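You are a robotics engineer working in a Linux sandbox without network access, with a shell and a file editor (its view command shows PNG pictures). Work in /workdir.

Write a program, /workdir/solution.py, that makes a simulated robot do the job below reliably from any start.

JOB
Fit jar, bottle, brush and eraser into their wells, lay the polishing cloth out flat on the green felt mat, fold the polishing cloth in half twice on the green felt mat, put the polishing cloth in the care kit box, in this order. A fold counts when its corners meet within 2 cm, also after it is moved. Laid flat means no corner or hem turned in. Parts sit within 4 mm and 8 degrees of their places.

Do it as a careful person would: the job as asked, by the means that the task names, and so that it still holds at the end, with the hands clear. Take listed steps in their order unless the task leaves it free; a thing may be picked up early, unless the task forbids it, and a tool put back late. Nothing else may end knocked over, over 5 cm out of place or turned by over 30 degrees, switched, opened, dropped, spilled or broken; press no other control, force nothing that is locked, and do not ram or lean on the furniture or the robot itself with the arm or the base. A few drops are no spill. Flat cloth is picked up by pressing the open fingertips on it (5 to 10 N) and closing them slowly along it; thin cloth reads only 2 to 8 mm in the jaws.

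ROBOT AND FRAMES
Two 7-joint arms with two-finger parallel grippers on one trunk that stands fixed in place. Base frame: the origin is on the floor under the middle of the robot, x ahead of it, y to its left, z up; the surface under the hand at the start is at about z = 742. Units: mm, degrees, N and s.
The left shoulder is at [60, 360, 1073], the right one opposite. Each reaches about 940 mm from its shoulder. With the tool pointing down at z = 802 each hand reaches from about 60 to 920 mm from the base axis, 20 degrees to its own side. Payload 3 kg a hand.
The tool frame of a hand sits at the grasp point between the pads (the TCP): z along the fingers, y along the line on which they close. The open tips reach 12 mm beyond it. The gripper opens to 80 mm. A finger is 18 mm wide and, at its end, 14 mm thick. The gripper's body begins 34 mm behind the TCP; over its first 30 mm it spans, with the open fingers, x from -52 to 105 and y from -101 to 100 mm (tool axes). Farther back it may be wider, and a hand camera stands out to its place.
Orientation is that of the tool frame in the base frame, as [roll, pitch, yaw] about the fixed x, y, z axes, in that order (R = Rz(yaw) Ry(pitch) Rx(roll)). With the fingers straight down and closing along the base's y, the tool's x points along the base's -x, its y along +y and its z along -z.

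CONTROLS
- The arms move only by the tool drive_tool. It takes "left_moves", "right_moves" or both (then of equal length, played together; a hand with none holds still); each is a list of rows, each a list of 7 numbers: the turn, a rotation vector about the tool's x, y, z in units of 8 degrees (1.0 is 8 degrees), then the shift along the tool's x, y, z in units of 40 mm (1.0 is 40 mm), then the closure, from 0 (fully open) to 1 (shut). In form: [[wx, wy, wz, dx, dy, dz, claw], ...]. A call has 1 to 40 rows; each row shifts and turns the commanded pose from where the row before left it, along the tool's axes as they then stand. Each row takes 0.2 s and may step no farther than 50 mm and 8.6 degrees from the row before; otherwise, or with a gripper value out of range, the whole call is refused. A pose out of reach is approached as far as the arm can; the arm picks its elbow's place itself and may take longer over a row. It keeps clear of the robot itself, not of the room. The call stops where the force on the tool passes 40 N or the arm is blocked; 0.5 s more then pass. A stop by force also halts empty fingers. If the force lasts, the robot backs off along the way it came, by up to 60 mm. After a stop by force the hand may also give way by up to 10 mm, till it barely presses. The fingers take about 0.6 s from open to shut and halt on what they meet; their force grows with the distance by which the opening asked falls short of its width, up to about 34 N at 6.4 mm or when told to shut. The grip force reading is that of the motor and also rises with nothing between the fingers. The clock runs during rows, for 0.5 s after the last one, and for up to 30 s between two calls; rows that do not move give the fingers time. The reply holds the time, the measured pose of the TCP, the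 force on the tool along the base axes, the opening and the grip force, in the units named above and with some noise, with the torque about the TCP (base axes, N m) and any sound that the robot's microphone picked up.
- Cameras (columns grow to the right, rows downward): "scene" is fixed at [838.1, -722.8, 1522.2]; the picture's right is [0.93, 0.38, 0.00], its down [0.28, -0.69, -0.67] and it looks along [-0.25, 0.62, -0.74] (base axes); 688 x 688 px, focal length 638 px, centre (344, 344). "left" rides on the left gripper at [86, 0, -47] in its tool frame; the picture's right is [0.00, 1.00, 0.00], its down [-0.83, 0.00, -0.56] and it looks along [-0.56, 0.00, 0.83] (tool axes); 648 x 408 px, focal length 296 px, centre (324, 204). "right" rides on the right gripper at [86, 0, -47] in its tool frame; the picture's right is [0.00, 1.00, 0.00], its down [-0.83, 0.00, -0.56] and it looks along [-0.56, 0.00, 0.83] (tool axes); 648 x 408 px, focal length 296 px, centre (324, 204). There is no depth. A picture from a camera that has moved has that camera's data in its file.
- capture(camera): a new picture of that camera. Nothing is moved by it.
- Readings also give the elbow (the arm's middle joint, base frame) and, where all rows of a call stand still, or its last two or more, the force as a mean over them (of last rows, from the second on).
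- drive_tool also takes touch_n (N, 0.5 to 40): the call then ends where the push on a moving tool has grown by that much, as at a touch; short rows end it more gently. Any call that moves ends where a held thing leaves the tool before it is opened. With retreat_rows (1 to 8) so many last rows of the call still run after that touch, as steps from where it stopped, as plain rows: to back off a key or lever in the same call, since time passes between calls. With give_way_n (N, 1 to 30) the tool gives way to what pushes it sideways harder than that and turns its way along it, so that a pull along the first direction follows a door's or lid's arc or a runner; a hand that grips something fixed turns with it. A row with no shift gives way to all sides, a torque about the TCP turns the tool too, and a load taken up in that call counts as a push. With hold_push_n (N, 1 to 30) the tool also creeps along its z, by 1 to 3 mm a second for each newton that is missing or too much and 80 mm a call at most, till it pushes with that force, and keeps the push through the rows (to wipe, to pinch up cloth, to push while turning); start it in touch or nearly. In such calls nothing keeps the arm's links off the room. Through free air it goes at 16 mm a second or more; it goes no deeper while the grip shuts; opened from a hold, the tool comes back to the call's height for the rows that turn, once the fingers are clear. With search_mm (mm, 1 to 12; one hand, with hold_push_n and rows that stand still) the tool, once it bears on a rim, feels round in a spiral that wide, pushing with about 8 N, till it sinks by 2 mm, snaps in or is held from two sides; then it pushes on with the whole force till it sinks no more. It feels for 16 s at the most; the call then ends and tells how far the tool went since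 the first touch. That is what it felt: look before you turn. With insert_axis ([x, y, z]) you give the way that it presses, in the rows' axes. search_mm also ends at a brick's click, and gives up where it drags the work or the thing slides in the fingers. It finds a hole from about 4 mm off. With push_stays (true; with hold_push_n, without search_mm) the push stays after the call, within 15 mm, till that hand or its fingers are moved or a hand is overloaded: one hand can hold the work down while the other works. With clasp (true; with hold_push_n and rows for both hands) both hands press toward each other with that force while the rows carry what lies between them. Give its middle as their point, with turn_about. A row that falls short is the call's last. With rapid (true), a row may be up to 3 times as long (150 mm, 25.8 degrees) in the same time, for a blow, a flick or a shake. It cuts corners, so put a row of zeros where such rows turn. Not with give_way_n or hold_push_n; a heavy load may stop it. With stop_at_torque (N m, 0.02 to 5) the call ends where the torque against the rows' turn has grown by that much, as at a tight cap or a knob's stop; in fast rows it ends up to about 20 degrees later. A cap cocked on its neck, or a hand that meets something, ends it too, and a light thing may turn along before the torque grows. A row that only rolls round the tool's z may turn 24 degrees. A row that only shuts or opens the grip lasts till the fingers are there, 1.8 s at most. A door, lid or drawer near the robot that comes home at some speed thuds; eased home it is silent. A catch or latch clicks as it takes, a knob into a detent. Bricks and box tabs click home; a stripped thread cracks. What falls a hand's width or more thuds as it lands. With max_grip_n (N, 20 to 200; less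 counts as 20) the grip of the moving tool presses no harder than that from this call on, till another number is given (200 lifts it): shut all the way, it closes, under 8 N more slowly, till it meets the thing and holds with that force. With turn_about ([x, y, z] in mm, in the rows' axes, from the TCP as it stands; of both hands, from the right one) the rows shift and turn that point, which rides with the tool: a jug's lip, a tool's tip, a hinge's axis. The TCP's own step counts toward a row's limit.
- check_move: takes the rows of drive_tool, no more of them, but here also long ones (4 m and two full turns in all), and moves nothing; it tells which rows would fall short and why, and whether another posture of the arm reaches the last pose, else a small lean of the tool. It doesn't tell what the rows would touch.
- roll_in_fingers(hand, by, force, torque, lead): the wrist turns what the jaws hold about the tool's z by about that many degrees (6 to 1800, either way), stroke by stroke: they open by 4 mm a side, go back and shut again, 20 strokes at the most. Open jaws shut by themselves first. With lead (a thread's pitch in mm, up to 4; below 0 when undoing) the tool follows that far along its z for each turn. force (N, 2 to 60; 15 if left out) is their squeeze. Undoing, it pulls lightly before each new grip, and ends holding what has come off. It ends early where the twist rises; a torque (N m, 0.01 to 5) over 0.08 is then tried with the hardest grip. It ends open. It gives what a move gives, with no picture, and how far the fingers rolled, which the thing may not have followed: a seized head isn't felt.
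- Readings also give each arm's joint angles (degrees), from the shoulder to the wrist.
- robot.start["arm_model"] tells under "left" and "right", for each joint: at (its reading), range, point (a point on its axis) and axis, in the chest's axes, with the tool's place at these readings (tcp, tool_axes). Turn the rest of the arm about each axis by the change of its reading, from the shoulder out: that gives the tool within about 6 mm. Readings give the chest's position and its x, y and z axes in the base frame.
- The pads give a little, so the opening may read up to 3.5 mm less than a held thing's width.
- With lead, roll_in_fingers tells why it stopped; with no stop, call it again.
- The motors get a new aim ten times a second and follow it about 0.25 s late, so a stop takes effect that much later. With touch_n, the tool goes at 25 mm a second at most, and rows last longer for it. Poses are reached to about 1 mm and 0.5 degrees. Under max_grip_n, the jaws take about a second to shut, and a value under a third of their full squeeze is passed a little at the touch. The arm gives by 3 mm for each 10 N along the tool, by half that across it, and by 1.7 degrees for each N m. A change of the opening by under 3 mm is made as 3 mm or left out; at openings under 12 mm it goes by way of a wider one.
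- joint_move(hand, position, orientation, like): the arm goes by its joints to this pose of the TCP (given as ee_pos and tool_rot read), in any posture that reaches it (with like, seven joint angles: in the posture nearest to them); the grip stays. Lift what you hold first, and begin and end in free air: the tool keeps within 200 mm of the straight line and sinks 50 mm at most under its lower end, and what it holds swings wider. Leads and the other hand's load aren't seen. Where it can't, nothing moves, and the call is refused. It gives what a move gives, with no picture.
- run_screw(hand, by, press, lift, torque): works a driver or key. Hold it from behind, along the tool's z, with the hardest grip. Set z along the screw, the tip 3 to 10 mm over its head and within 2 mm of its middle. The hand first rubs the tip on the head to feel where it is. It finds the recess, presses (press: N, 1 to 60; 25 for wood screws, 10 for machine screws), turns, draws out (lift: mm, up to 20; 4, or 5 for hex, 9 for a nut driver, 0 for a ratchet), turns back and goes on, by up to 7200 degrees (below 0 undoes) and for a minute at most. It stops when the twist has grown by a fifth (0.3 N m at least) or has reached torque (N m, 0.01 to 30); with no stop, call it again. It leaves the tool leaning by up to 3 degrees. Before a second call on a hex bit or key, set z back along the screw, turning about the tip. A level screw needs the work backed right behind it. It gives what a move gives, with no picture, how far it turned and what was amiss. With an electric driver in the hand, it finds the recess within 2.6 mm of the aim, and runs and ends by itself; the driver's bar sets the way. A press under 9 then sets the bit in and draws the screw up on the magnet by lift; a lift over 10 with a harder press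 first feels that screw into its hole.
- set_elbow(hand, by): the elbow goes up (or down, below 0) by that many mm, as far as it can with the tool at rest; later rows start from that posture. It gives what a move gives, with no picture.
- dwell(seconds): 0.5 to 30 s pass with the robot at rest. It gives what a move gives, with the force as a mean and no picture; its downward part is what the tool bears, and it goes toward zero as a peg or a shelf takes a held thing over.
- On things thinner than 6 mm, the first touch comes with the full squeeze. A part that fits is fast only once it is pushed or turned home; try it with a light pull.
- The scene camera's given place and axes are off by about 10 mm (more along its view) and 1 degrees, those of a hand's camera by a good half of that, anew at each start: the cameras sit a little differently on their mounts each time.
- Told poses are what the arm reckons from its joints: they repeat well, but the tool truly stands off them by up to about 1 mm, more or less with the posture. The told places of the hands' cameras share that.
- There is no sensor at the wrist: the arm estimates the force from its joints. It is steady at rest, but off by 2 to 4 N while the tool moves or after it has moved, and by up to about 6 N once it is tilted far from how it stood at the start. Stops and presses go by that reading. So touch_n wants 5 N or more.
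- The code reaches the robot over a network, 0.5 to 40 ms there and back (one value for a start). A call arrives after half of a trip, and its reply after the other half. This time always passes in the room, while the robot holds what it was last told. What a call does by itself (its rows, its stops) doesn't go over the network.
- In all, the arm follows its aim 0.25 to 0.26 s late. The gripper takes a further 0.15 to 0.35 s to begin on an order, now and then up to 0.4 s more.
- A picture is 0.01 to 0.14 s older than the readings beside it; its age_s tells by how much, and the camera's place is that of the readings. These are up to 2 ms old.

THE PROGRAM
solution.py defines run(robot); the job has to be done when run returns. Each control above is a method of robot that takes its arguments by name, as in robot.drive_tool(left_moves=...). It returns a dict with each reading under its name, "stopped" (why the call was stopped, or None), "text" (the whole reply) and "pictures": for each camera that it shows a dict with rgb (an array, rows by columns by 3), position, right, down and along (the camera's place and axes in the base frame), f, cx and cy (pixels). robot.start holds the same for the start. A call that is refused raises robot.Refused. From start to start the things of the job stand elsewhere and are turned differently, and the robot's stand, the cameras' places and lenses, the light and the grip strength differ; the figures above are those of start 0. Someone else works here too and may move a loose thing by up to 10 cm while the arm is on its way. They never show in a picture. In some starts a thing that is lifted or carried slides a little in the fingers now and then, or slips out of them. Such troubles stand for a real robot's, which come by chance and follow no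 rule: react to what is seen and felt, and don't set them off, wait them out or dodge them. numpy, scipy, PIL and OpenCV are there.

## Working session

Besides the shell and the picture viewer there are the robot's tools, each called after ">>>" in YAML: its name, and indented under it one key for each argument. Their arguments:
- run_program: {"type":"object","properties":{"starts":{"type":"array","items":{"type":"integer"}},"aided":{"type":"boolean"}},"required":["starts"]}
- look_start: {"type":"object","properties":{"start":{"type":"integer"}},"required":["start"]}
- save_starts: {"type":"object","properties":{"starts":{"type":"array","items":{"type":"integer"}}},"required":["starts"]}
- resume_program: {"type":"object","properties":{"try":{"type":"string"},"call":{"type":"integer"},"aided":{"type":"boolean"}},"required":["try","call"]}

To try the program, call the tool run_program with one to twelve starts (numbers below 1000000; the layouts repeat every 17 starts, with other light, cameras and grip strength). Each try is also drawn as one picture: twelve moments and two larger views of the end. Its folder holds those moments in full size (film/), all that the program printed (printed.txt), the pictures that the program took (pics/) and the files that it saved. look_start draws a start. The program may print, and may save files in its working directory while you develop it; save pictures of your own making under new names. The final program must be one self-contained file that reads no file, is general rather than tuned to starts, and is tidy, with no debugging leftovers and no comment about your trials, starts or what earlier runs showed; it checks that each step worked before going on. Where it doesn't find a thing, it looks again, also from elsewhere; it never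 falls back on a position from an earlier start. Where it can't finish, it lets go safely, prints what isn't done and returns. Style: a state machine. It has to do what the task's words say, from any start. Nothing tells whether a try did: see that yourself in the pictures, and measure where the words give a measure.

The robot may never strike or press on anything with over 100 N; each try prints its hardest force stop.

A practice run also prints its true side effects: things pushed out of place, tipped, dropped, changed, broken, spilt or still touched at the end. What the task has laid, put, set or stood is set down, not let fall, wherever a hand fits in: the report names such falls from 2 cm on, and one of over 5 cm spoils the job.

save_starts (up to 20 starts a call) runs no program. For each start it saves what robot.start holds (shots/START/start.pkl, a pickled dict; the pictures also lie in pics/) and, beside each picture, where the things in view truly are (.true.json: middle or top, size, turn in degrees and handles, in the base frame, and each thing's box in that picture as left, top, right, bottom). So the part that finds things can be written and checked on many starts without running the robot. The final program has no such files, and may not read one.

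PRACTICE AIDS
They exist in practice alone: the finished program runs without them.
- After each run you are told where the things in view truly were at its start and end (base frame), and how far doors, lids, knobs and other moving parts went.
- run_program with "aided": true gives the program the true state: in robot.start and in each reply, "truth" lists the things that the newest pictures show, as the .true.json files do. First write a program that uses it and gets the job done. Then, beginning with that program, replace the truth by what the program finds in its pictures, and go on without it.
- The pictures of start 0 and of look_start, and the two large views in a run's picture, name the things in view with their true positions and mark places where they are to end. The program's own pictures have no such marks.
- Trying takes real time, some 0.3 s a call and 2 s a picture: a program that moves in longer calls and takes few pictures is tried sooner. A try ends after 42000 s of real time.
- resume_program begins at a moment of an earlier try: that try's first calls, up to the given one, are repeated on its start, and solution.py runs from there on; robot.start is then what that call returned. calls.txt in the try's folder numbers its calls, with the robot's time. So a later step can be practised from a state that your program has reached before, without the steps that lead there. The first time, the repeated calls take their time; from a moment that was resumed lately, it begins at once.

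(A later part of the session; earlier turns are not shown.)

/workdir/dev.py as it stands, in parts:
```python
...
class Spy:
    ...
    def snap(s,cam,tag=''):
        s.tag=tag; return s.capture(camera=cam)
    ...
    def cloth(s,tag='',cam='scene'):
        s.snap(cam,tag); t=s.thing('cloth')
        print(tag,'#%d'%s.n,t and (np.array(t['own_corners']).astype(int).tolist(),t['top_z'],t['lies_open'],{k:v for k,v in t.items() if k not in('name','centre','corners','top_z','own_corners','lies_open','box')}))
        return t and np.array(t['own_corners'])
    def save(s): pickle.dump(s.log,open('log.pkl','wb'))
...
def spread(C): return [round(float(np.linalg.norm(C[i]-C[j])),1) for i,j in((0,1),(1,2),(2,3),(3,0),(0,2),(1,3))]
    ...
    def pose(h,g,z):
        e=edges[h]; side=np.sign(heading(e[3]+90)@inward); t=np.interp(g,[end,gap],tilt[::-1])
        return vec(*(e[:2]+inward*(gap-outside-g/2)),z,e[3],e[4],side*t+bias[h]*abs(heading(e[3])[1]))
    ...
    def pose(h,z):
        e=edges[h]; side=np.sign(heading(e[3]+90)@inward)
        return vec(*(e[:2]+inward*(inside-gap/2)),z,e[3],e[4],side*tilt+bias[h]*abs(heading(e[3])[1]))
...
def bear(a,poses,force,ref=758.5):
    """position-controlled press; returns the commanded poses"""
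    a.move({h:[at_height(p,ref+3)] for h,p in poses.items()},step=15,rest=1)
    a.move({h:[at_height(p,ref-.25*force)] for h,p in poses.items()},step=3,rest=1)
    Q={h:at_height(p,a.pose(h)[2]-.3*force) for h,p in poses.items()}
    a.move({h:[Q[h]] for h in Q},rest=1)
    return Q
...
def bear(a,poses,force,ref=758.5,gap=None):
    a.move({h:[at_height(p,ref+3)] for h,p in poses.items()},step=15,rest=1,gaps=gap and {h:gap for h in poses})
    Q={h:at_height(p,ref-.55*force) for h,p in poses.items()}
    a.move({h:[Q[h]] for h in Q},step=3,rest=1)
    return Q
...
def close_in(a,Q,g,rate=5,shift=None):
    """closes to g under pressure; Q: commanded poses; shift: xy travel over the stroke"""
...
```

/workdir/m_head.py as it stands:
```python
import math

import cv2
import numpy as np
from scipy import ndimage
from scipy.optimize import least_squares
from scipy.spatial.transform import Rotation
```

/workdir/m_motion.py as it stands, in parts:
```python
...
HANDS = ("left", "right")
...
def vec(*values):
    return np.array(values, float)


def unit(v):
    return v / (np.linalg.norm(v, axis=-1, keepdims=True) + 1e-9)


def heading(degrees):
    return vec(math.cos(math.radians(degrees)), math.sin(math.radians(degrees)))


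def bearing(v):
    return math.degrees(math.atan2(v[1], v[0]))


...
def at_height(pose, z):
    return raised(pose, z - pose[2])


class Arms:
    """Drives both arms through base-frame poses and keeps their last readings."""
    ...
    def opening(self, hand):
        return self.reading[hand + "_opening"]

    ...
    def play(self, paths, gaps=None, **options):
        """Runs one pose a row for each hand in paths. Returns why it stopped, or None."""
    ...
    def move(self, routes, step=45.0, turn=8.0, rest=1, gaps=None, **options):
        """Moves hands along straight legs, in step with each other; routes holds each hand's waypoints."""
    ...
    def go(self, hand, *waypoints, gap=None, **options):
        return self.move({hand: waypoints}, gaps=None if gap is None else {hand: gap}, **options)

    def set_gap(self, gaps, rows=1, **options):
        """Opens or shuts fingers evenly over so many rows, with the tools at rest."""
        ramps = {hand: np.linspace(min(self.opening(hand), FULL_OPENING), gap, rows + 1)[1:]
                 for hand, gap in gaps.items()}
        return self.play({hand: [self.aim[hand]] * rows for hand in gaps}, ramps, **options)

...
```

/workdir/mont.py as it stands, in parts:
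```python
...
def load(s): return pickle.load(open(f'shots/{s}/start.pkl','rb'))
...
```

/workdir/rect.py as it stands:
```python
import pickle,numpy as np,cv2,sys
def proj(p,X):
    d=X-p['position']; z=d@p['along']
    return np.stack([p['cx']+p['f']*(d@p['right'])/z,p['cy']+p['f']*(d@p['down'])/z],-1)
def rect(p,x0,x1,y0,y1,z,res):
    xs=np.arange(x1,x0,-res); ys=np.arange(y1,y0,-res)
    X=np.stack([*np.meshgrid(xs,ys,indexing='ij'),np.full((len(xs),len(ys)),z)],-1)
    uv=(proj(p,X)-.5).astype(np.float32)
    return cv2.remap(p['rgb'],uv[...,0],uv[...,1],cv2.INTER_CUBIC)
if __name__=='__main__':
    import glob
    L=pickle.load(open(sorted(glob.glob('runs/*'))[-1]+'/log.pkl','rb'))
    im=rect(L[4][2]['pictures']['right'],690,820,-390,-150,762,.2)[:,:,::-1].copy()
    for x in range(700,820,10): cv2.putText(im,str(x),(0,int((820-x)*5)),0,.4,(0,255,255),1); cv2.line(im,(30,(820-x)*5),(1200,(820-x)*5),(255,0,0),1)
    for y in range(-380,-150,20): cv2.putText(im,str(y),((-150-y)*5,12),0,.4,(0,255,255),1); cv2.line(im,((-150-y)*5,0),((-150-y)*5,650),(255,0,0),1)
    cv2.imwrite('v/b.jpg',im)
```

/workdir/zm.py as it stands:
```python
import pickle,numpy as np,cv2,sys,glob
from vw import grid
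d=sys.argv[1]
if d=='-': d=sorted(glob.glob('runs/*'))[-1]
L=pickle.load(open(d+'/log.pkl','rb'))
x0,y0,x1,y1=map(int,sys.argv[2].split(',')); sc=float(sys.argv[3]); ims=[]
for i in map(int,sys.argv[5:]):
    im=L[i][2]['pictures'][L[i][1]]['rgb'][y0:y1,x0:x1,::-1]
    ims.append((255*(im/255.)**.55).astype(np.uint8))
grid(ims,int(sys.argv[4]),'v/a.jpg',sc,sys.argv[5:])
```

>>> resume_program:
  try: "022_start10"
  call: 191
  aided: true

```text
start 10: the program ran to its end; ended at 306 s after 32 calls; force stops 0; side effects: care cloth is still touched; picture: runs/041_start10/film.png
truly, at the start (base frame, mm): shoe cream jar middle [737.0, -102.0, 763.0], turned 55.0 degrees; sole wash bottle middle [649.0, -152.0, 788.0], turned -33.0 degrees; polish brush middle [583.0, -143.0, 760.0], turned -86.0 degrees; suede eraser middle [587.0, -61.0, 758.0], turned -165.0 degrees; polishing cloth middle [727.0, 243.0, 753.0], its own corners [[623.0, 332.0, 744.0], [550.0, 220.0, 743.0], [834.0, 187.0, 743.0], [899.0, 280.0, 749.0]], 39% lying open; green felt mat top [710.0, -15.0, 742.0], turned 90.0 degrees; care kit box top [616.0, -320.0, 746.0], turned -90.0 degrees; care kit box middle [655.0, -320.0, 755.0], turned -90.0 degrees
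truly, at the end (base frame, mm): polishing cloth middle [761.0, -3.0, 827.0], its own corners [[771.0, 64.0, 748.0], [789.0, 59.0, 749.0], [783.0, 73.0, 769.0], [754.0, 72.0, 766.0]], 12% lying open; green felt mat top [710.0, -15.0, 742.0], turned 90.0 degrees; care kit box top [616.0, -321.0, 746.0], turned -90.0 degrees; care kit box middle [655.0, -321.0, 755.0], turned -90.0 degrees
0 #1 ([[533, 75, 743], [837, 62, 745], [832, 66, 746], [527, 77, 745]], 763.0, 0.51, {})
s1 #6 ([[546, 75, 743], [824, 67, 745], [819, 69, 745], [541, 77, 745]], 763.0, 0.46, {})
again #11 ([[544, 75, 743], [834, 63, 745], [829, 65, 746], [538, 77, 745]], 760.0, 0.49, {})
48 #16 ([[558, 76, 743], [824, 64, 745], [819, 66, 746], [553, 77, 745]], 778.0, 0.45, {})
22 #23 ([[565, 76, 743], [815, 64, 745], [807, 70, 745], [565, 77, 746]], 783.0, 0.42, {})
4.6 4.2
pinched #27 ([[559, 75, 743], [815, 64, 747], [794, 78, 743], [564, 78, 745]], 785.0, 0.42, {})
800 #29 ([[568, 73, 743], [802, 68, 747], [780, 81, 744], [579, 78, 744]], 825.0, 0.39, {})
hang #31 ([[769, 64, 748], [788, 59, 749], [784, 72, 769], [752, 73, 766]], 920.0, 0.11, {})
4.6 4.0
```

```bash
cd /workdir; python3 vw.py - 4 0.55 left right
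```

```text
(no output)
```

View /workdir/v/a.jpg

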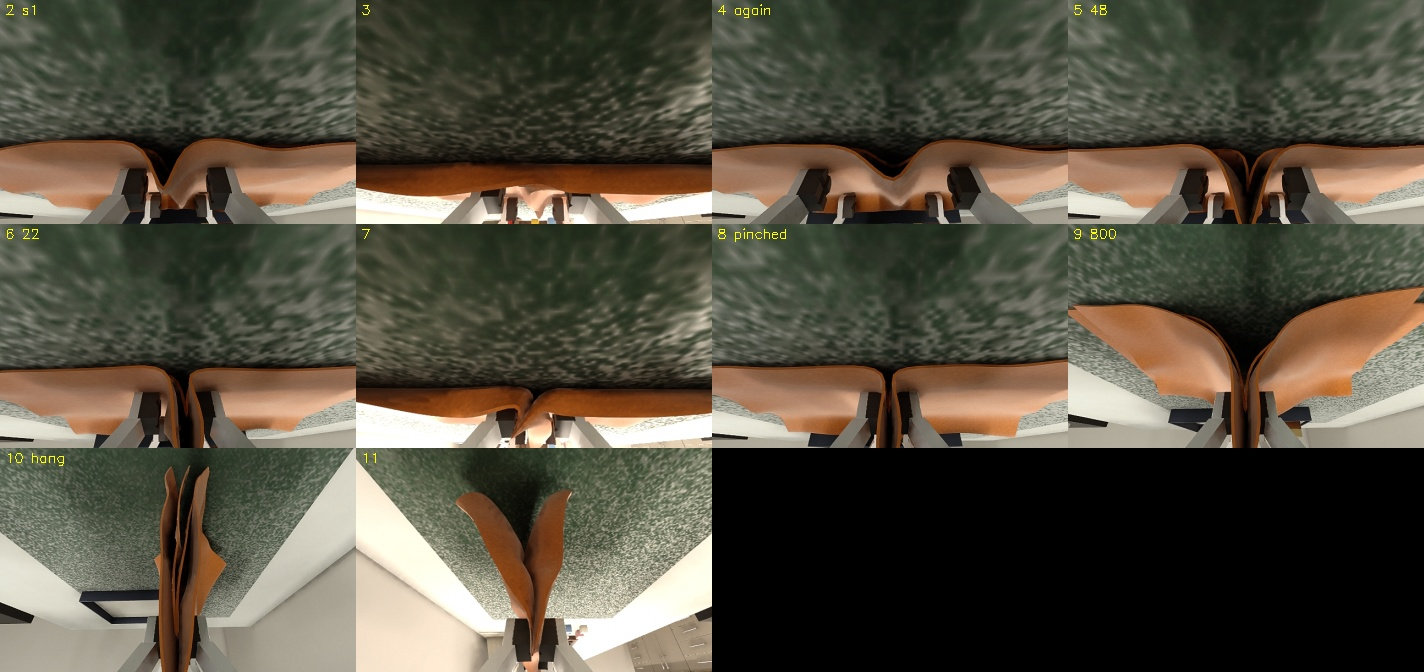

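```bash
cd /workdir; cat > solution.py <<'E'
exec(open('/workdir/dev.py').read())
import os
def run(robot):
    r=Spy(robot); a=Arms(r); force=20
    n=int(os.path.basename(os.getcwd())[:3]); two=n==43
    try:
        C=r.cloth('0')[:,:2]
        L=(C[0]+C[3])/2; R=(C[1]+C[2])/2; u=unit(L-R); d=vec(-u[1],u[0]); yaw=bearing(u)-90
        M=(L+R)/2+u*0.5
        P={'left':vec(*(M+d*12),0,yaw-180,20,-.6*force/16),'right':vec(*(M+d*124),0,yaw,20,.4*force/16)}
        Q=bear(a,P,force,gap=60 if two else 54); close_in(a,Q,34); r.cloth('s1','left')
        if two:
            a.move({h:[at_height(P[h],764)] for h in P},step=8,rest=0)
            Q=bear(a,P,force,gap=76)
        close_in(a,Q,18); r.cloth('18','left')
        for _ in range(3):
            if not a.play({h:[Q[h]] for h in Q},{h:0 for h in Q},max_grip_n=20): break
            for h in Q: a.gap[h]=a.opening(h)
            a.move({h:[Q[h]] for h in Q},rest=1)
        print(a.opening('left'),a.opening('right'))
        r.cloth('pinched','left'); r.snap('right')
        def both(*pts,**k): a.move({h:[vec(*(P[h][:2]+u*s),z,*P[h][3:5],0) for s,z in pts] for h in HANDS},**k)
        both((0,800),step=20); r.cloth('800','left')
        both((0,860),(-30,900),(-75,905),step=25,rest=2); r.cloth('hang','left'); r.snap('right'); print(a.opening('left'),a.opening('right'))
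    finally: r.save()
E
cat > v2.sh <<'E'
# two newest runs stacked
A=$(ls -d runs/* | tail -2 | head -1); B=$(ls -d runs/* | tail -1)
python3 vw.py $A "$@"; cp v/a.jpg v/b.jpg; python3 vw.py $B "$@"; python3 -c "
import cv2,numpy as np
cv2.imwrite('v/a.jpg',np.vstack([cv2.imread('v/b.jpg'),cv2.imread('v/a.jpg')]))"; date
E
```

```text
(no output)
```

>>> resume_program:
  try: "022_start10"
  call: 191
  aided: true

```text
start 10: the program ran to its end; ended at 292 s after 19 calls; force stops 0; side effects: care cloth is still touched; picture: runs/042_start10/film.png
truly, at the start (base frame, mm): shoe cream jar middle [737.0, -102.0, 763.0], turned 55.0 degrees; sole wash bottle middle [649.0, -152.0, 788.0], turned -33.0 degrees; polish brush middle [583.0, -143.0, 760.0], turned -86.0 degrees; suede eraser middle [587.0, -61.0, 758.0], turned -165.0 degrees; polishing cloth middle [727.0, 243.0, 753.0], its own corners [[623.0, 332.0, 744.0], [550.0, 220.0, 743.0], [834.0, 187.0, 743.0], [899.0, 280.0, 749.0]], 39% lying open; green felt mat top [710.0, -15.0, 742.0], turned 90.0 degrees; care kit box top [616.0, -320.0, 746.0], turned -90.0 degrees; care kit box middle [655.0, -320.0, 755.0], turned -90.0 degrees
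truly, at the end (base frame, mm): polishing cloth middle [756.0, -5.0, 835.0], its own corners [[765.0, 44.0, 759.0], [787.0, 70.0, 763.0], [788.0, 71.0, 772.0], [752.0, 39.0, 756.0]], 14% lying open; green felt mat top [710.0, -15.0, 742.0], turned 90.0 degrees; care kit box top [616.0, -321.0, 746.0], turned -90.0 degrees; care kit box middle [655.0, -321.0, 755.0], turned -90.0 degrees
0 #1 ([[533, 75, 743], [837, 62, 745], [832, 66, 746], [527, 77, 745]], 763.0, 0.51, {})
s1 #6 ([[543, 75, 743], [828, 63, 745], [822, 65, 745], [540, 78, 746]], 762.0, 0.48, {})
18 #11 ([[550, 78, 743], [823, 64, 745], [814, 67, 745], [548, 78, 746]], 764.0, 0.47, {})
3.6 2.2
pinched #13 ([[555, 80, 743], [819, 65, 746], [809, 68, 745], [554, 76, 746]], 765.0, 0.45, {})
800 #16 ([[563, 77, 743], [803, 68, 745], [793, 70, 745], [561, 73, 747]], 804.0, 0.41, {})
hang #18 ([[763, 44, 759], [789, 70, 763], [790, 71, 772], [750, 40, 755]], 909.0, 0.14, {})
3.6 2.2
```

>>> resume_program:
  try: "022_start10"
  call: 191
  aided: true

```text
start 10: the program ran to its end; ended at 297 s after 20 calls; force stops 0; side effects: care cloth is still touched; picture: runs/043_start10/film.png
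truly, at the start (base frame, mm): shoe cream jar middle [737.0, -102.0, 763.0], turned 55.0 degrees; sole wash bottle middle [649.0, -152.0, 788.0], turned -33.0 degrees; polish brush middle [583.0, -143.0, 760.0], turned -86.0 degrees; suede eraser middle [587.0, -61.0, 758.0], turned -165.0 degrees; polishing cloth middle [727.0, 243.0, 753.0], its own corners [[623.0, 332.0, 744.0], [550.0, 220.0, 743.0], [834.0, 187.0, 743.0], [899.0, 280.0, 749.0]], 39% lying open; green felt mat top [710.0, -15.0, 742.0], turned 90.0 degrees; care kit box top [616.0, -320.0, 746.0], turned -90.0 degrees; care kit box middle [655.0, -320.0, 755.0], turned -90.0 degrees
truly, at the end (base frame, mm): polishing cloth middle [765.0, -8.0, 850.0], its own corners [[762.0, 58.0, 761.0], [777.0, 40.0, 776.0], [780.0, 68.0, 803.0], [748.0, 70.0, 778.0]], 11% lying open; green felt mat top [710.0, -15.0, 742.0], turned 90.0 degrees; care kit box top [616.0, -321.0, 746.0], turned -90.0 degrees; care kit box middle [655.0, -321.0, 755.0], turned -90.0 degrees
0 #1 ([[533, 75, 743], [837, 62, 745], [832, 66, 746], [527, 77, 745]], 763.0, 0.51, {})
s1 #7 ([[546, 76, 743], [825, 65, 745], [818, 67, 745], [541, 77, 745]], 763.0, 0.47, {})
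18 #12 ([[579, 82, 743], [797, 70, 745], [789, 72, 745], [572, 77, 744]], 779.0, 0.39, {})
4.0 5.2
pinched #14 ([[581, 83, 743], [792, 71, 747], [768, 80, 746], [577, 79, 745]], 781.0, 0.37, {})
800 #17 ([[576, 75, 743], [781, 62, 748], [743, 85, 743], [579, 76, 744]], 823.0, 0.35, {})
hang #19 ([[762, 58, 761], [776, 39, 775], [783, 69, 804], [750, 70, 778]], 927.0, 0.12, {})
3.2 3.6
```

```bash
cd /workdir; sh v2.sh 4 0.5 left right
```

```text
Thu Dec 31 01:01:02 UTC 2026
```

View /workdir/v/a.jpg

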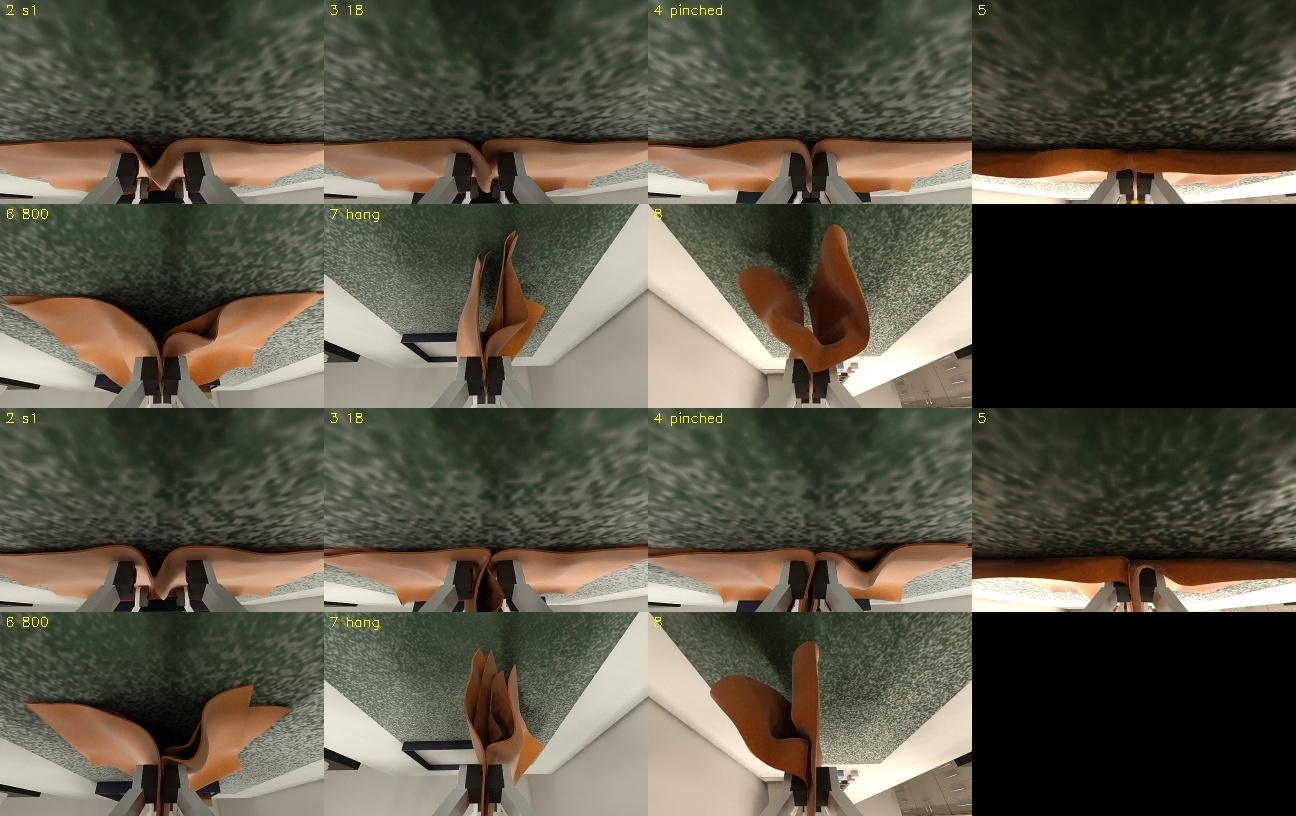

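```bash
cd /workdir; cat >> dev.py <<'E'
def shut_pressed(a,Q,grip=20,gap=0):
    for _ in range(3):
        if not a.play({h:[Q[h]] for h in Q},{h:gap for h in Q},max_grip_n=grip): break
        for h in Q: a.gap[h]=a.opening(h)
        a.move({h:[Q[h]] for h in Q},rest=1)
    for h in Q: a.gap[h]=gap
    print('shut',[(a.opening(h),a.reading[h+'_grip_force']) for h in Q])
E
cat > solution.py <<'E'
exec(open('/workdir/dev.py').read())
import os
def run(robot):
    r=Spy(robot); a=Arms(r); force=20
    try:
        C=r.cloth('0')[:,:2]
        L=(C[0]+C[3])/2; R=(C[1]+C[2])/2; u=unit(L-R); d=vec(-u[1],u[0]); yaw=bearing(u)-90
        M=(L+R)/2+u*0.5
        P={'left':vec(*(M+d*12),0,yaw-180,20,-.6*force/16),'right':vec(*(M+d*138),0,yaw,20,.4*force/16)}
        a.move({h:[at_height(P[h],785)] for h in P},gaps={h:54 for h in P}); r.snap('right')
        Q=bear(a,P,force,gap=54); r.snap('right'); close_in(a,Q,34); r.cloth('s1','right')
        close_in(a,Q,18); r.cloth('18','right')
        shut_pressed(a,Q)
        r.cloth('pinched','left'); r.snap('right')
        def both(*pts,**k): a.move({h:[vec(*(P[h][:2]+u*s),z,*P[h][3:5],0) for s,z in pts] for h in HANDS},**k)
        both((0,800),step=20)
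        both((0,860),(-30,900),(-75,908),step=25,rest=2); r.cloth('hang','left'); r.snap('right'); print(a.opening('left'),a.opening('right'))
        both((-65,892),(-15,867),(15,844),(60,805),(95,780),(120,766),step=15,rest=0); r.cloth('down','left')
        a.set_gap({h:30 for h in HANDS},rows=1); both((135,810),step=20)
        a.move({'left':[vec(500,400,950,-45,0,0)],'right':[vec(580,-80,900,80,10,0)]},gaps={'left':80,'right':80})
        a.go('right',vec(600,0,950,0,-20,0),gap=80); print(spread(r.cloth('fold2','right'))); r.snap('scene')
    finally: r.save()
E
```

```text
(no output)
```

>>> resume_program:
  try: "022_start10"
  call: 191
  aided: true

```text
start 10: the program ran to its end; ended at 305 s after 28 calls; force stops 0; side effects: none; picture: runs/044_start10/film.png
truly, at the start (base frame, mm): shoe cream jar middle [737.0, -102.0, 763.0], turned 55.0 degrees; sole wash bottle middle [649.0, -152.0, 788.0], turned -33.0 degrees; polish brush middle [583.0, -143.0, 760.0], turned -86.0 degrees; suede eraser middle [587.0, -61.0, 758.0], turned -165.0 degrees; polishing cloth middle [727.0, 243.0, 753.0], its own corners [[623.0, 332.0, 744.0], [550.0, 220.0, 743.0], [834.0, 187.0, 743.0], [899.0, 280.0, 749.0]], 39% lying open; green felt mat top [710.0, -15.0, 742.0], turned 90.0 degrees; care kit box top [616.0, -320.0, 746.0], turned -90.0 degrees; care kit box middle [655.0, -320.0, 755.0], turned -90.0 degrees
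truly, at the end (base frame, mm): shoe cream jar middle [758.0, -256.0, 771.0], turned 28.0 degrees; sole wash bottle middle [757.0, -312.0, 796.0], turned -44.0 degrees; polish brush middle [775.0, -378.0, 768.0], turned -90.0 degrees; suede eraser middle [734.0, -379.0, 766.0], turned -90.0 degrees; polishing cloth middle [617.0, 9.0, 746.0], its own corners [[683.0, 83.0, 745.0], [696.0, 74.0, 748.0], [697.0, 72.0, 749.0], [678.0, 82.0, 743.0]], 27% lying open; green felt mat top [710.0, -15.0, 742.0], turned 90.0 degrees; care kit box top [616.0, -321.0, 746.0], turned -90.0 degrees; sale header middle [780.0, 560.0, 781.0], turned -90.0 degrees; care kit box middle [655.0, -321.0, 755.0], turned -90.0 degrees
0 #1 ([[533, 75, 743], [837, 62, 745], [832, 66, 746], [527, 77, 745]], 763.0, 0.51, {})
s1 #8 ([[544, 73, 743], [827, 64, 745], [825, 64, 746], [541, 73, 745]], 762.0, 0.48, {})
18 #13 ([[550, 73, 743], [817, 64, 745], [816, 67, 746], [550, 73, 745]], 765.0, 0.44, {})
shut [(4.2, 22.4), (3.0, 22.3)]
pinched #15 ([[551, 72, 743], [812, 63, 744], [812, 65, 746], [552, 70, 746]], 764.0, 0.42, {})
hang #19 ([[755, 75, 766], [762, 66, 761], [772, 62, 763], [732, 71, 762]], 913.0, 0.07, {})
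4.2 2.8
down #22 ([[682, 83, 745], [694, 74, 748], [697, 72, 749], [677, 82, 743]], 772.0, 0.25, {})
fold2 #27 ([[683, 83, 745], [696, 74, 748], [697, 72, 749], [678, 82, 743]], 761.0, 0.27, {})
[16.1, 2.4, 22.3, 5.5, 18.2, 20.3]
```

```bash
cd /workdir; python3 vw.py - 4 0.55
```

```text
(no output)
```

View /workdir/v/a.jpg

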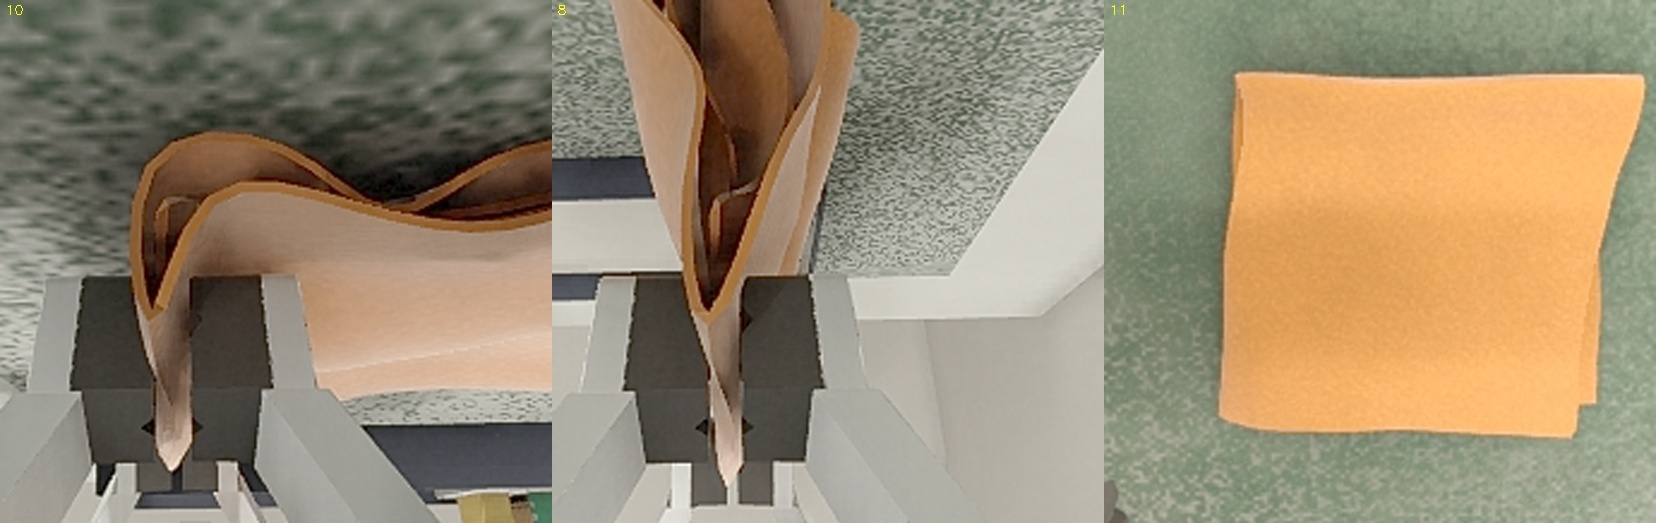

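```bash
cd /workdir; python3 zm.py runs/044_start10 250,190,480,408 2.4 2 10 8; cp v/a.jpg v/b.jpg;  python3 zm.py runs/044_start10 200,110,430,328 2.4 1 11; python3 -c "
import cv2,numpy as np
cv2.imwrite('v/a.jpg',np.hstack([cv2.imread('v/b.jpg'),cv2.imread('v/a.jpg')]))"; grep -v pic runs/044_start10/trace.txt | cut -c1-250 | tail -7; grep -n . runs/044_start10/calls.txt | tail -14
```

```text
#17 t=288.7 real 16 n=4   | l [680.6, 57.8, 799.3] [-179.8, 20.0, 87.8] F[1.1, -2.5, -0.4] T[0.13, 0.06, 0.11] o4.2 g22 | r [675.6, -67.3, 800.1] [-179.8, 20.1, -92.1] F[2.2, 0.3, -0.2] T[0.24, 0.17, -0.09] o2.8 g21
#18 t=291.0 real 24 n=9   | l [755.2, 55.2, 907.5] [-179.8, 20.0, 87.8] F[0.4, -2.9, 0.2] T[-0.14, 0.12, 0.02] o4.2 g22 | r [750.4, -70.8, 908.1] [-179.8, 20.0, -92.1] F[0.8, 0.7, -0.6] T[0.13, 0.21, -0.15] o2.8 g22
#21 t=296.1 real 51 n=18   | l [561.5, 62.7, 768.2] [179.9, 20.1, 87.8] F[1.6, -3.0, 4.8] T[0.29, -0.15, 0.18] o4.8 g22 | r [556.1, -62.8, 766.1] [-179.8, 20.1, -92.1] F[3.1, 1.2, -0.9] T[0.27, 0.26, 0.01] o2.8 g21
#23 t=297.8 real 20 n=1   | l [561.7, 62.7, 767.9] [179.7, 20.1, 87.9] F[0.8, -0.2, 1.4] T[0.06, 0.05, 0.09] o29.6 g0 | r [556.1, -62.9, 766.2] [-179.8, 20.1, -92.1] F[2.8, -0.1, -1.3] T[0.2, 0.27, 0.01] o29.8 g0
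#24 t=299.1 real 7 n=4   | l [545.5, 63.4, 809.9] [-179.7, 20.0, 88.0] F[1.6, -1.7, -0.8] T[0.15, 0.14, -0.1] o29.6 g0 | r [540.8, -62.4, 809.4] [-179.8, 20.1, -92.1] F[2.3, -0.3, -0.2] T[0.13, 0.31, -0.05] o29.8 g0
#25 t=301.6 real 5 n=10   | l [499.4, 400.2, 950.3] [-179.9, 0.0, 135.1] F[0.8, -0.8, -1.3] T[0.19, 0.06, -0.05] o80.0 g0 | r [579.2, -79.5, 899.7] [179.9, 10.2, -100.0] F[1.4, -0.2, -0.4] T[0.09, 0.21, -0.17] o79.6 g0
#26 t=304.5 real 5 n=12   | r [599.0, 0.8, 949.5] [-179.9, -19.9, 179.7] F[1.5, -1.6, -0.3] T[0.27, 0.18, -0.17] o79.6 g0
206:206 287.4 s capture
207:207 287.4 s capture
208:208 288.7 s drive_tool
209:209 291.0 s drive_tool
210:210 291.1 s capture
211:211 291.1 s capture
212:212 296.1 s drive_tool
213:213 296.1 s capture
214:214 297.8 s drive_tool
215:215 299.1 s drive_tool
216:216 301.6 s drive_tool
217:217 304.5 s drive_tool
218:218 304.6 s capture
219:219 304.6 s capture
```

View /workdir/v/a.jpg

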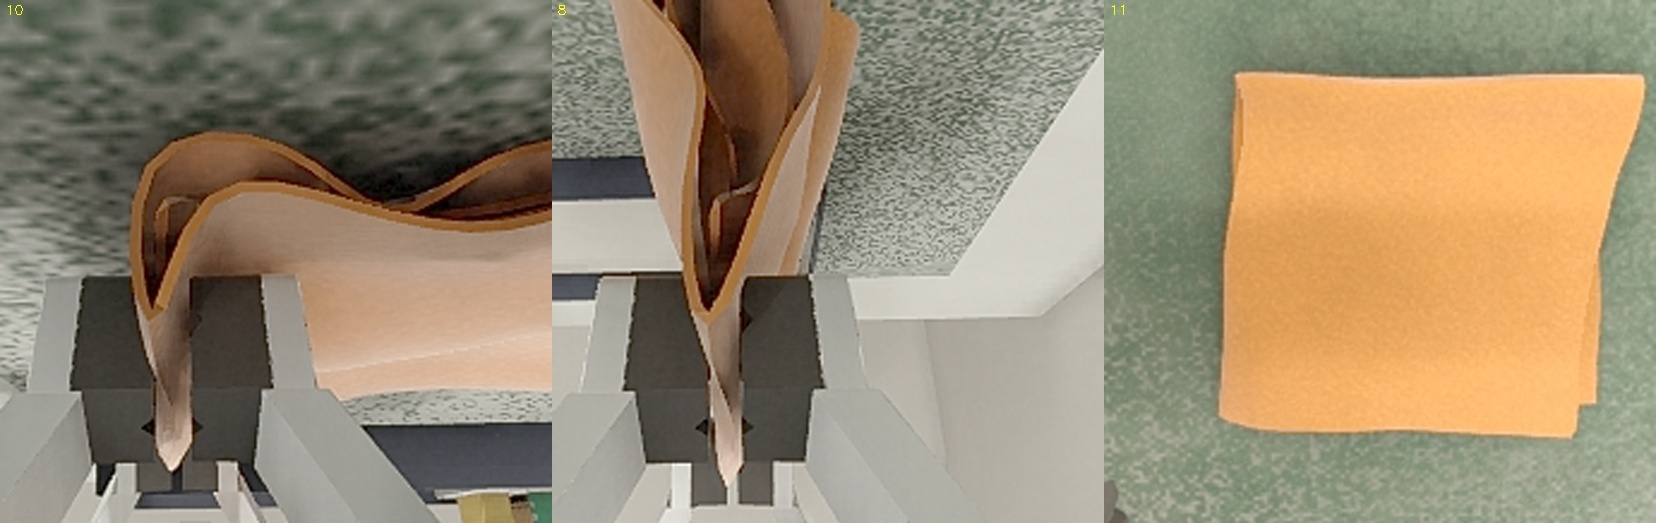

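```bash
cd /workdir; cat > solution.py <<'E'
exec(open('/workdir/dev.py').read())
import os
def run(robot):
    r=Spy(robot); a=Arms(r)
    try:
        u=heading(177.7)
        P={h:a.pose(h)+vec(*(75*u),0,0,0,0) for h in HANDS}
        for h in HANDS: a.gap[h]=0
        sg={'left':1,'right':-1}
        def both(*pts,**k): a.move({h:[vec(*(P[h][:2]+u*s),z,P[h][3],20,t*sg[h]) for s,z,t in pts] for h in HANDS},**k)
        both((-65,892,0),(-15,867,8),(15,844,15),(60,808,25),(95,790,30),(120,784,30),step=15,rest=0); r.cloth('down','left'); r.snap('right')
        a.set_gap({h:24 for h in HANDS},rows=1); r.cloth('open','left'); both((150,815,30),step=15); r.cloth('out','left')
        a.move({'left':[vec(500,400,950,-45,0,0)],'right':[vec(580,-80,900,80,10,0)]},gaps={'left':80,'right':80})
        a.go('right',vec(600,0,950,0,-20,0),gap=80); print(spread(r.cloth('fold2','right'))); r.snap('scene')
    finally: r.save()
E
```

```text
(no output)
```

>>> resume_program:
  try: "044_start10"
  call: 211
  aided: true

```text
start 10: the program ran to its end; ended at 304 s after 11 calls; force stops 0; side effects: none; picture: runs/045_start10/film.png
truly, at the start (base frame, mm): shoe cream jar middle [737.0, -102.0, 763.0], turned 55.0 degrees; sole wash bottle middle [649.0, -152.0, 788.0], turned -33.0 degrees; polish brush middle [583.0, -143.0, 760.0], turned -86.0 degrees; suede eraser middle [587.0, -61.0, 758.0], turned -165.0 degrees; polishing cloth middle [727.0, 243.0, 753.0], its own corners [[623.0, 332.0, 744.0], [550.0, 220.0, 743.0], [834.0, 187.0, 743.0], [899.0, 280.0, 749.0]], 39% lying open; green felt mat top [710.0, -15.0, 742.0], turned 90.0 degrees; care kit box top [616.0, -320.0, 746.0], turned -90.0 degrees; care kit box middle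 [655.0, -320.0, 755.0], turned -90.0 degrees
truly, at the end (base frame, mm): shoe cream jar middle [758.0, -256.0, 771.0], turned 28.0 degrees; sole wash bottle middle [757.0, -312.0, 796.0], turned -44.0 degrees; polish brush middle [775.0, -378.0, 768.0], turned -90.0 degrees; suede eraser middle [734.0, -379.0, 766.0], turned -90.0 degrees; polishing cloth middle [620.0, 10.0, 746.0], its own corners [[690.0, 81.0, 745.0], [701.0, 73.0, 748.0], [698.0, 74.0, 749.0], [683.0, 80.0, 743.0]], 27% lying open; green felt mat top [710.0, -15.0, 742.0], turned 90.0 degrees; care kit box top [616.0, -321.0, 746.0], turned -90.0 degrees; sale header middle [780.0, 560.0, 781.0], turned -90.0 degrees; care kit box middle [655.0, -321.0, 755.0], turned -90.0 degrees
down #2 ([[689, 82, 745], [700, 74, 748], [699, 74, 750], [682, 81, 743]], 789.0, 0.26, {})
open #5 ([[690, 81, 745], [701, 73, 748], [699, 74, 749], [683, 80, 743]], 777.0, 0.25, {})
out #7 ([[690, 81, 745], [701, 73, 748], [698, 74, 749], [683, 80, 743]], 761.0, 0.27, {})
fold2 #10 ([[690, 81, 745], [701, 73, 748], [698, 74, 749], [683, 80, 743]], 761.0, 0.27, {})
[13.9, 3.3, 17.2, 7.3, 11.4, 19.9]
```

```bash
cd /workdir; python3 vw.py - 3 0.65
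```

```text
(no output)
```

View /workdir/v/a.jpg

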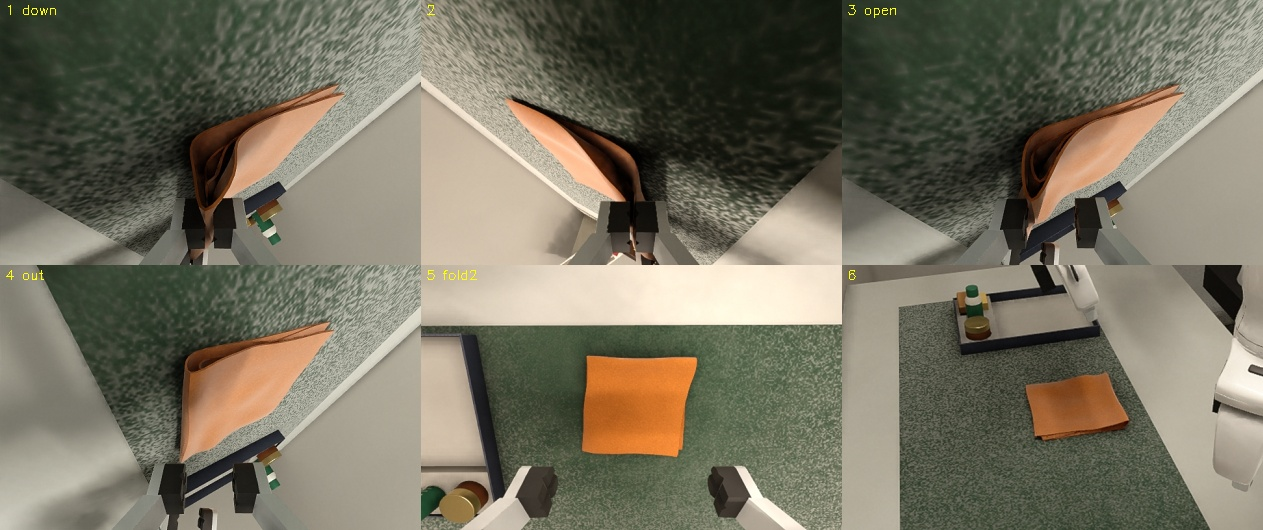

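```bash
cd /workdir; cat > solution.py <<'E'
exec(open('/workdir/dev.py').read())
import os
def run(robot):
    r=Spy(robot); a=Arms(r)
    n=int(os.path.basename(os.getcwd())[:3])
    try:
      if n==46:
        u=heading(177.7)
        P={h:a.pose(h) for h in HANDS}
        for h in HANDS: a.gap[h]=0
        def both(*pts,**k): a.move({h:[P[h]+vec(*(u*s),z,0,0,0) for s,z in pts] for h in HANDS},**k)
        both((45,0),step=48); print(spread(r.cloth('jerk','left')))
        a.set_gap({h:24 for h in HANDS},rows=1); both((75,30),step=15); print(spread(r.cloth('out','left')))
      else:
        C=r.cloth('0','right')[:,:2]; u=heading(177.7)
        K=vec(545,8)
        P=vec(*K,0,-2.3,0,0)
        def at(s,z): return P+vec(*(u*s),z,0,0,0)
        a.go('right',at(-8,830),at(-8,785),gap=80); r.snap('right')
        a.go('right',at(-8,773),at(2,768),at(12,759),step=4); print(spread(r.cloth('tipped','right')))
        a.go('right',at(12,800),step=15)
        a.go('right',vec(600,0,950,0,-20,0)); print(spread(r.cloth('after','right'))); r.snap('scene')
    finally: r.save()
E
python3 - <<'E'
import pickle,numpy as np
from rect import *
L=pickle.load(open('/workdir/runs/045_start10/log.pkl','rb'))
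p=L[5][2]['pictures']['right']
for u,v,z in((253,140,760),(423,143,760),(250,290,750),(396,293,750)):
    d=np.array(p['along'])+np.array(p['right'])*(u-p['cx'])/p['f']+np.array(p['down'])*(v-p['cy'])/p['f']; o=np.array(p['position']); print((o+d*(z-o[2])/d[2]).round())
E
```

```text
[544. -61. 760.]
[547.  88. 760.]
[694. -75. 750.]
[699.  75. 750.]
```

>>> resume_program:
  try: "045_start10"
  call: 214
  aided: true

```text
start 10: the program ran to its end; ended at 299 s after 5 calls; force stops 0; side effects: none; picture: runs/046_start10/film.png
truly, at the start (base frame, mm): shoe cream jar middle [737.0, -102.0, 763.0], turned 55.0 degrees; sole wash bottle middle [649.0, -152.0, 788.0], turned -33.0 degrees; polish brush middle [583.0, -143.0, 760.0], turned -86.0 degrees; suede eraser middle [587.0, -61.0, 758.0], turned -165.0 degrees; polishing cloth middle [727.0, 243.0, 753.0], its own corners [[623.0, 332.0, 744.0], [550.0, 220.0, 743.0], [834.0, 187.0, 743.0], [899.0, 280.0, 749.0]], 39% lying open; green felt mat top [710.0, -15.0, 742.0], turned 90.0 degrees; care kit box top [616.0, -320.0, 746.0], turned -90.0 degrees; care kit box middle [655.0, -320.0, 755.0], turned -90.0 degrees
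truly, at the end (base frame, mm): shoe cream jar middle [758.0, -256.0, 771.0], turned 28.0 degrees; sole wash bottle middle [757.0, -312.0, 796.0], turned -44.0 degrees; polish brush middle [775.0, -378.0, 768.0], turned -90.0 degrees; suede eraser middle [734.0, -379.0, 766.0], turned -90.0 degrees; polishing cloth middle [574.0, 11.0, 746.0], its own corners [[645.0, 83.0, 745.0], [656.0, 74.0, 748.0], [652.0, 75.0, 749.0], [639.0, 82.0, 743.0]], 27% lying open; green felt mat top [710.0, -15.0, 742.0], turned 90.0 degrees; care kit box top [616.0, -321.0, 746.0], turned -90.0 degrees; care kit box middle [655.0, -321.0, 755.0], turned -90.0 degrees
jerk #2 ([[644, 83, 745], [655, 75, 748], [653, 75, 750], [638, 82, 743]], 790.0, 0.25, {})
[13.9, 2.8, 18.0, 6.4, 13.0, 19.1]
out #5 ([[645, 83, 745], [656, 74, 748], [652, 75, 749], [639, 82, 743]], 761.0, 0.27, {})
[14.5, 4.2, 15.9, 6.4, 11.4, 19.4]
```

>>> resume_program:
  try: "045_start10"
  call: 222
  aided: true

```text
start 10: the program ran to its end; ended at 311 s after 9 calls; force stops 0; side effects: none; picture: runs/047_start10/film.png
truly, at the start (base frame, mm): shoe cream jar middle [737.0, -102.0, 763.0], turned 55.0 degrees; sole wash bottle middle [649.0, -152.0, 788.0], turned -33.0 degrees; polish brush middle [583.0, -143.0, 760.0], turned -86.0 degrees; suede eraser middle [587.0, -61.0, 758.0], turned -165.0 degrees; polishing cloth middle [727.0, 243.0, 753.0], its own corners [[623.0, 332.0, 744.0], [550.0, 220.0, 743.0], [834.0, 187.0, 743.0], [899.0, 280.0, 749.0]], 39% lying open; green felt mat top [710.0, -15.0, 742.0], turned 90.0 degrees; care kit box top [616.0, -320.0, 746.0], turned -90.0 degrees; care kit box middle [655.0, -320.0, 755.0], turned -90.0 degrees
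truly, at the end (base frame, mm): shoe cream jar middle [758.0, -256.0, 771.0], turned 28.0 degrees; sole wash bottle middle [757.0, -312.0, 796.0], turned -44.0 degrees; polish brush middle [775.0, -378.0, 768.0], turned -90.0 degrees; suede eraser middle [734.0, -379.0, 766.0], turned -90.0 degrees; polishing cloth middle [615.0, 9.0, 745.0], its own corners [[690.0, 81.0, 745.0], [697.0, 72.0, 749.0], [686.0, 74.0, 749.0], [684.0, 80.0, 743.0]], 28% lying open; green felt mat top [710.0, -15.0, 742.0], turned 90.0 degrees; care kit box top [616.0, -321.0, 746.0], turned -90.0 degrees; sale header middle [780.0, 560.0, 781.0], turned -90.0 degrees; care kit box middle [655.0, -321.0, 755.0], turned -90.0 degrees
0 #1 ([[690, 81, 745], [701, 73, 748], [698, 74, 749], [683, 80, 743]], 761.0, 0.27, {})
tipped #5 ([[690, 81, 745], [697, 72, 749], [686, 73, 749], [684, 80, 743]], 758.0, 0.28, {})
[12.1, 11.0, 9.4, 6.4, 9.8, 16.4]
after #8 ([[690, 81, 745], [697, 72, 749], [686, 74, 749], [684, 80, 743]], 756.0, 0.28, {})
[12.1, 11.2, 8.7, 6.4, 9.0, 16.4]
```

```bash
cd /workdir; python3 vw.py - 3 0.65; grep -v pic runs/047_start10/trace.txt | cut -c1-200
```

```text
#2 t=305.3 real 5 n=5   | r [553.5, 7.8, 785.4] [-179.8, 0.1, 177.8] F[1.1, -1.1, -0.6] T[0.11, 0.14, -0.04] o80.0 g0
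#4 t=308.1 real 30 n=11   | r [533.8, 8.1, 759.2] [-179.8, 0.1, 177.7] F[1.3, -1.8, 1.3] T[0.27, 0.03, -0.01] o80.0 g0
#6 t=309.4 real 10 n=4   | r [533.6, 8.1, 800.5] [-179.9, 0.1, 177.7] F[2.2, -1.2, -1.5] T[0.25, 0.31, -0.11] o80.0 g0
#7 t=311.0 real 5 n=5   | r [599.8, -0.2, 950.3] [-179.8, -19.9, 179.9] F[2.0, -1.3, 0.3] T[0.2, 0.28, -0.04] o80.0 g0
```

View /workdir/v/a.jpg

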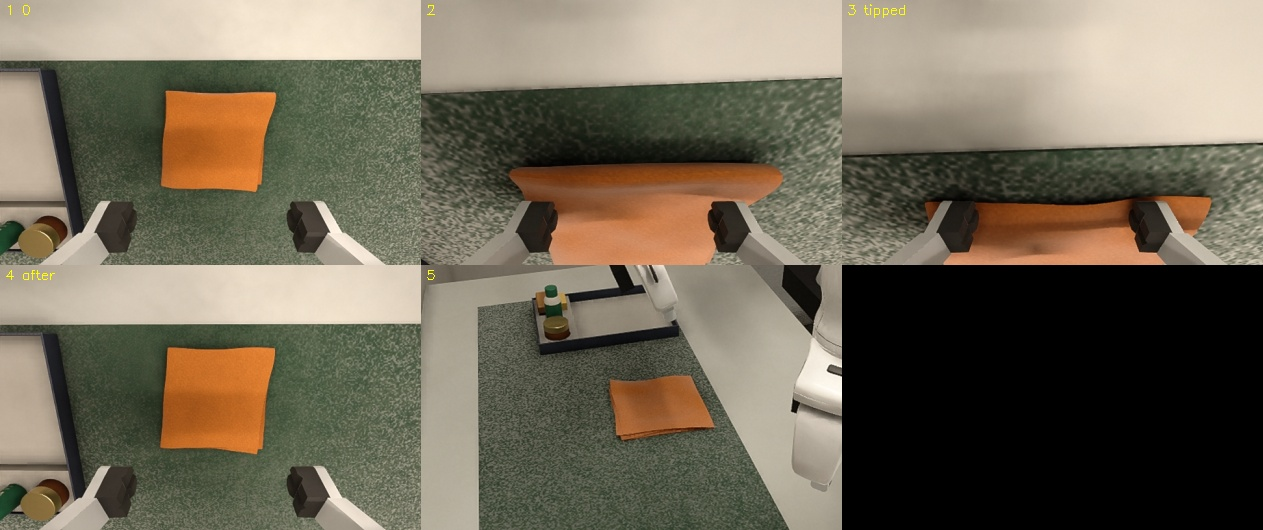

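```bash
cd /workdir; cat > solution.py <<'E'
exec(open('/workdir/dev.py').read())
import os
def run(robot):
    r=Spy(robot); a=Arms(r)
    n=int(os.path.basename(os.getcwd())[:3])
    try:
      if n==48:
        a.gap['right']=0
        a.set_gap({'left':30}); a.go('left',a.aim['left']+vec(-20,20,50,0,0,0),vec(500,400,950,-45,0,0))
        a.go('right',vec(590,-40,850,88,10,-15),vec(640,10,930,88,0,0),vec(660,20,990,88,0,0),step=25,rest=2); r.cloth('hang'); r.snap('right')
        a.go('right',vec(680,-250,1000,130,0,0),step=30,rest=3); r.cloth('over'); r.snap('right')
        pts=[(0,965),(25,940),(70,900),(120,850),(170,800),(195,782)]; e=heading(225)
        a.go('right',*[vec(*(vec(690,-250)+e*s),z,130,0,-20*s/195) for s,z in pts],step=15); print(spread(r.cloth('down')))
        a.set_gap({'right':24}); a.go('right',a.aim['right']+vec(-10,-10,50,0,0,0),step=15)
      else:
        C=r.cloth('0','right')[:,:2]; u=heading(177.7); K=vec(545,12)
        def at(s,z,t=0): return vec(*(K+u*s),z,87.7,0,t)
        a.go('right',at(-12,850),at(-12,790),gap=34); r.snap('right')
        a.go('right',at(-12,762),step=8); print(spread(r.cloth('straddle','right')))
        G=np.linspace(34,14,5)[1:]
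        a.play({'right':[at(3-g/2,762) for g in G]},{'right':G}); print(spread(r.cloth('14','right')))
        a.play({'right':[at(-1,762)]},{'right':0},max_grip_n=20); a.set_gap({'right':0}); print(a.opening('right'),spread(r.cloth('shut','right')))
        a.go('right',at(-5,790),at(-10,820),step=10); print(spread(r.cloth('lifted','right'))); r.snap('scene')
        a.go('right',at(-70,900),at(-110,915),step=20,rest=2); print(spread(r.cloth('hang','right'))); r.snap('scene')
        return
      a.go('right',vec(600,-320,950,0,-20,0),gap=80); print(spread(r.cloth('end','right'))); r.snap('scene')
    finally: r.save()
E
```

```text
(no output)
```

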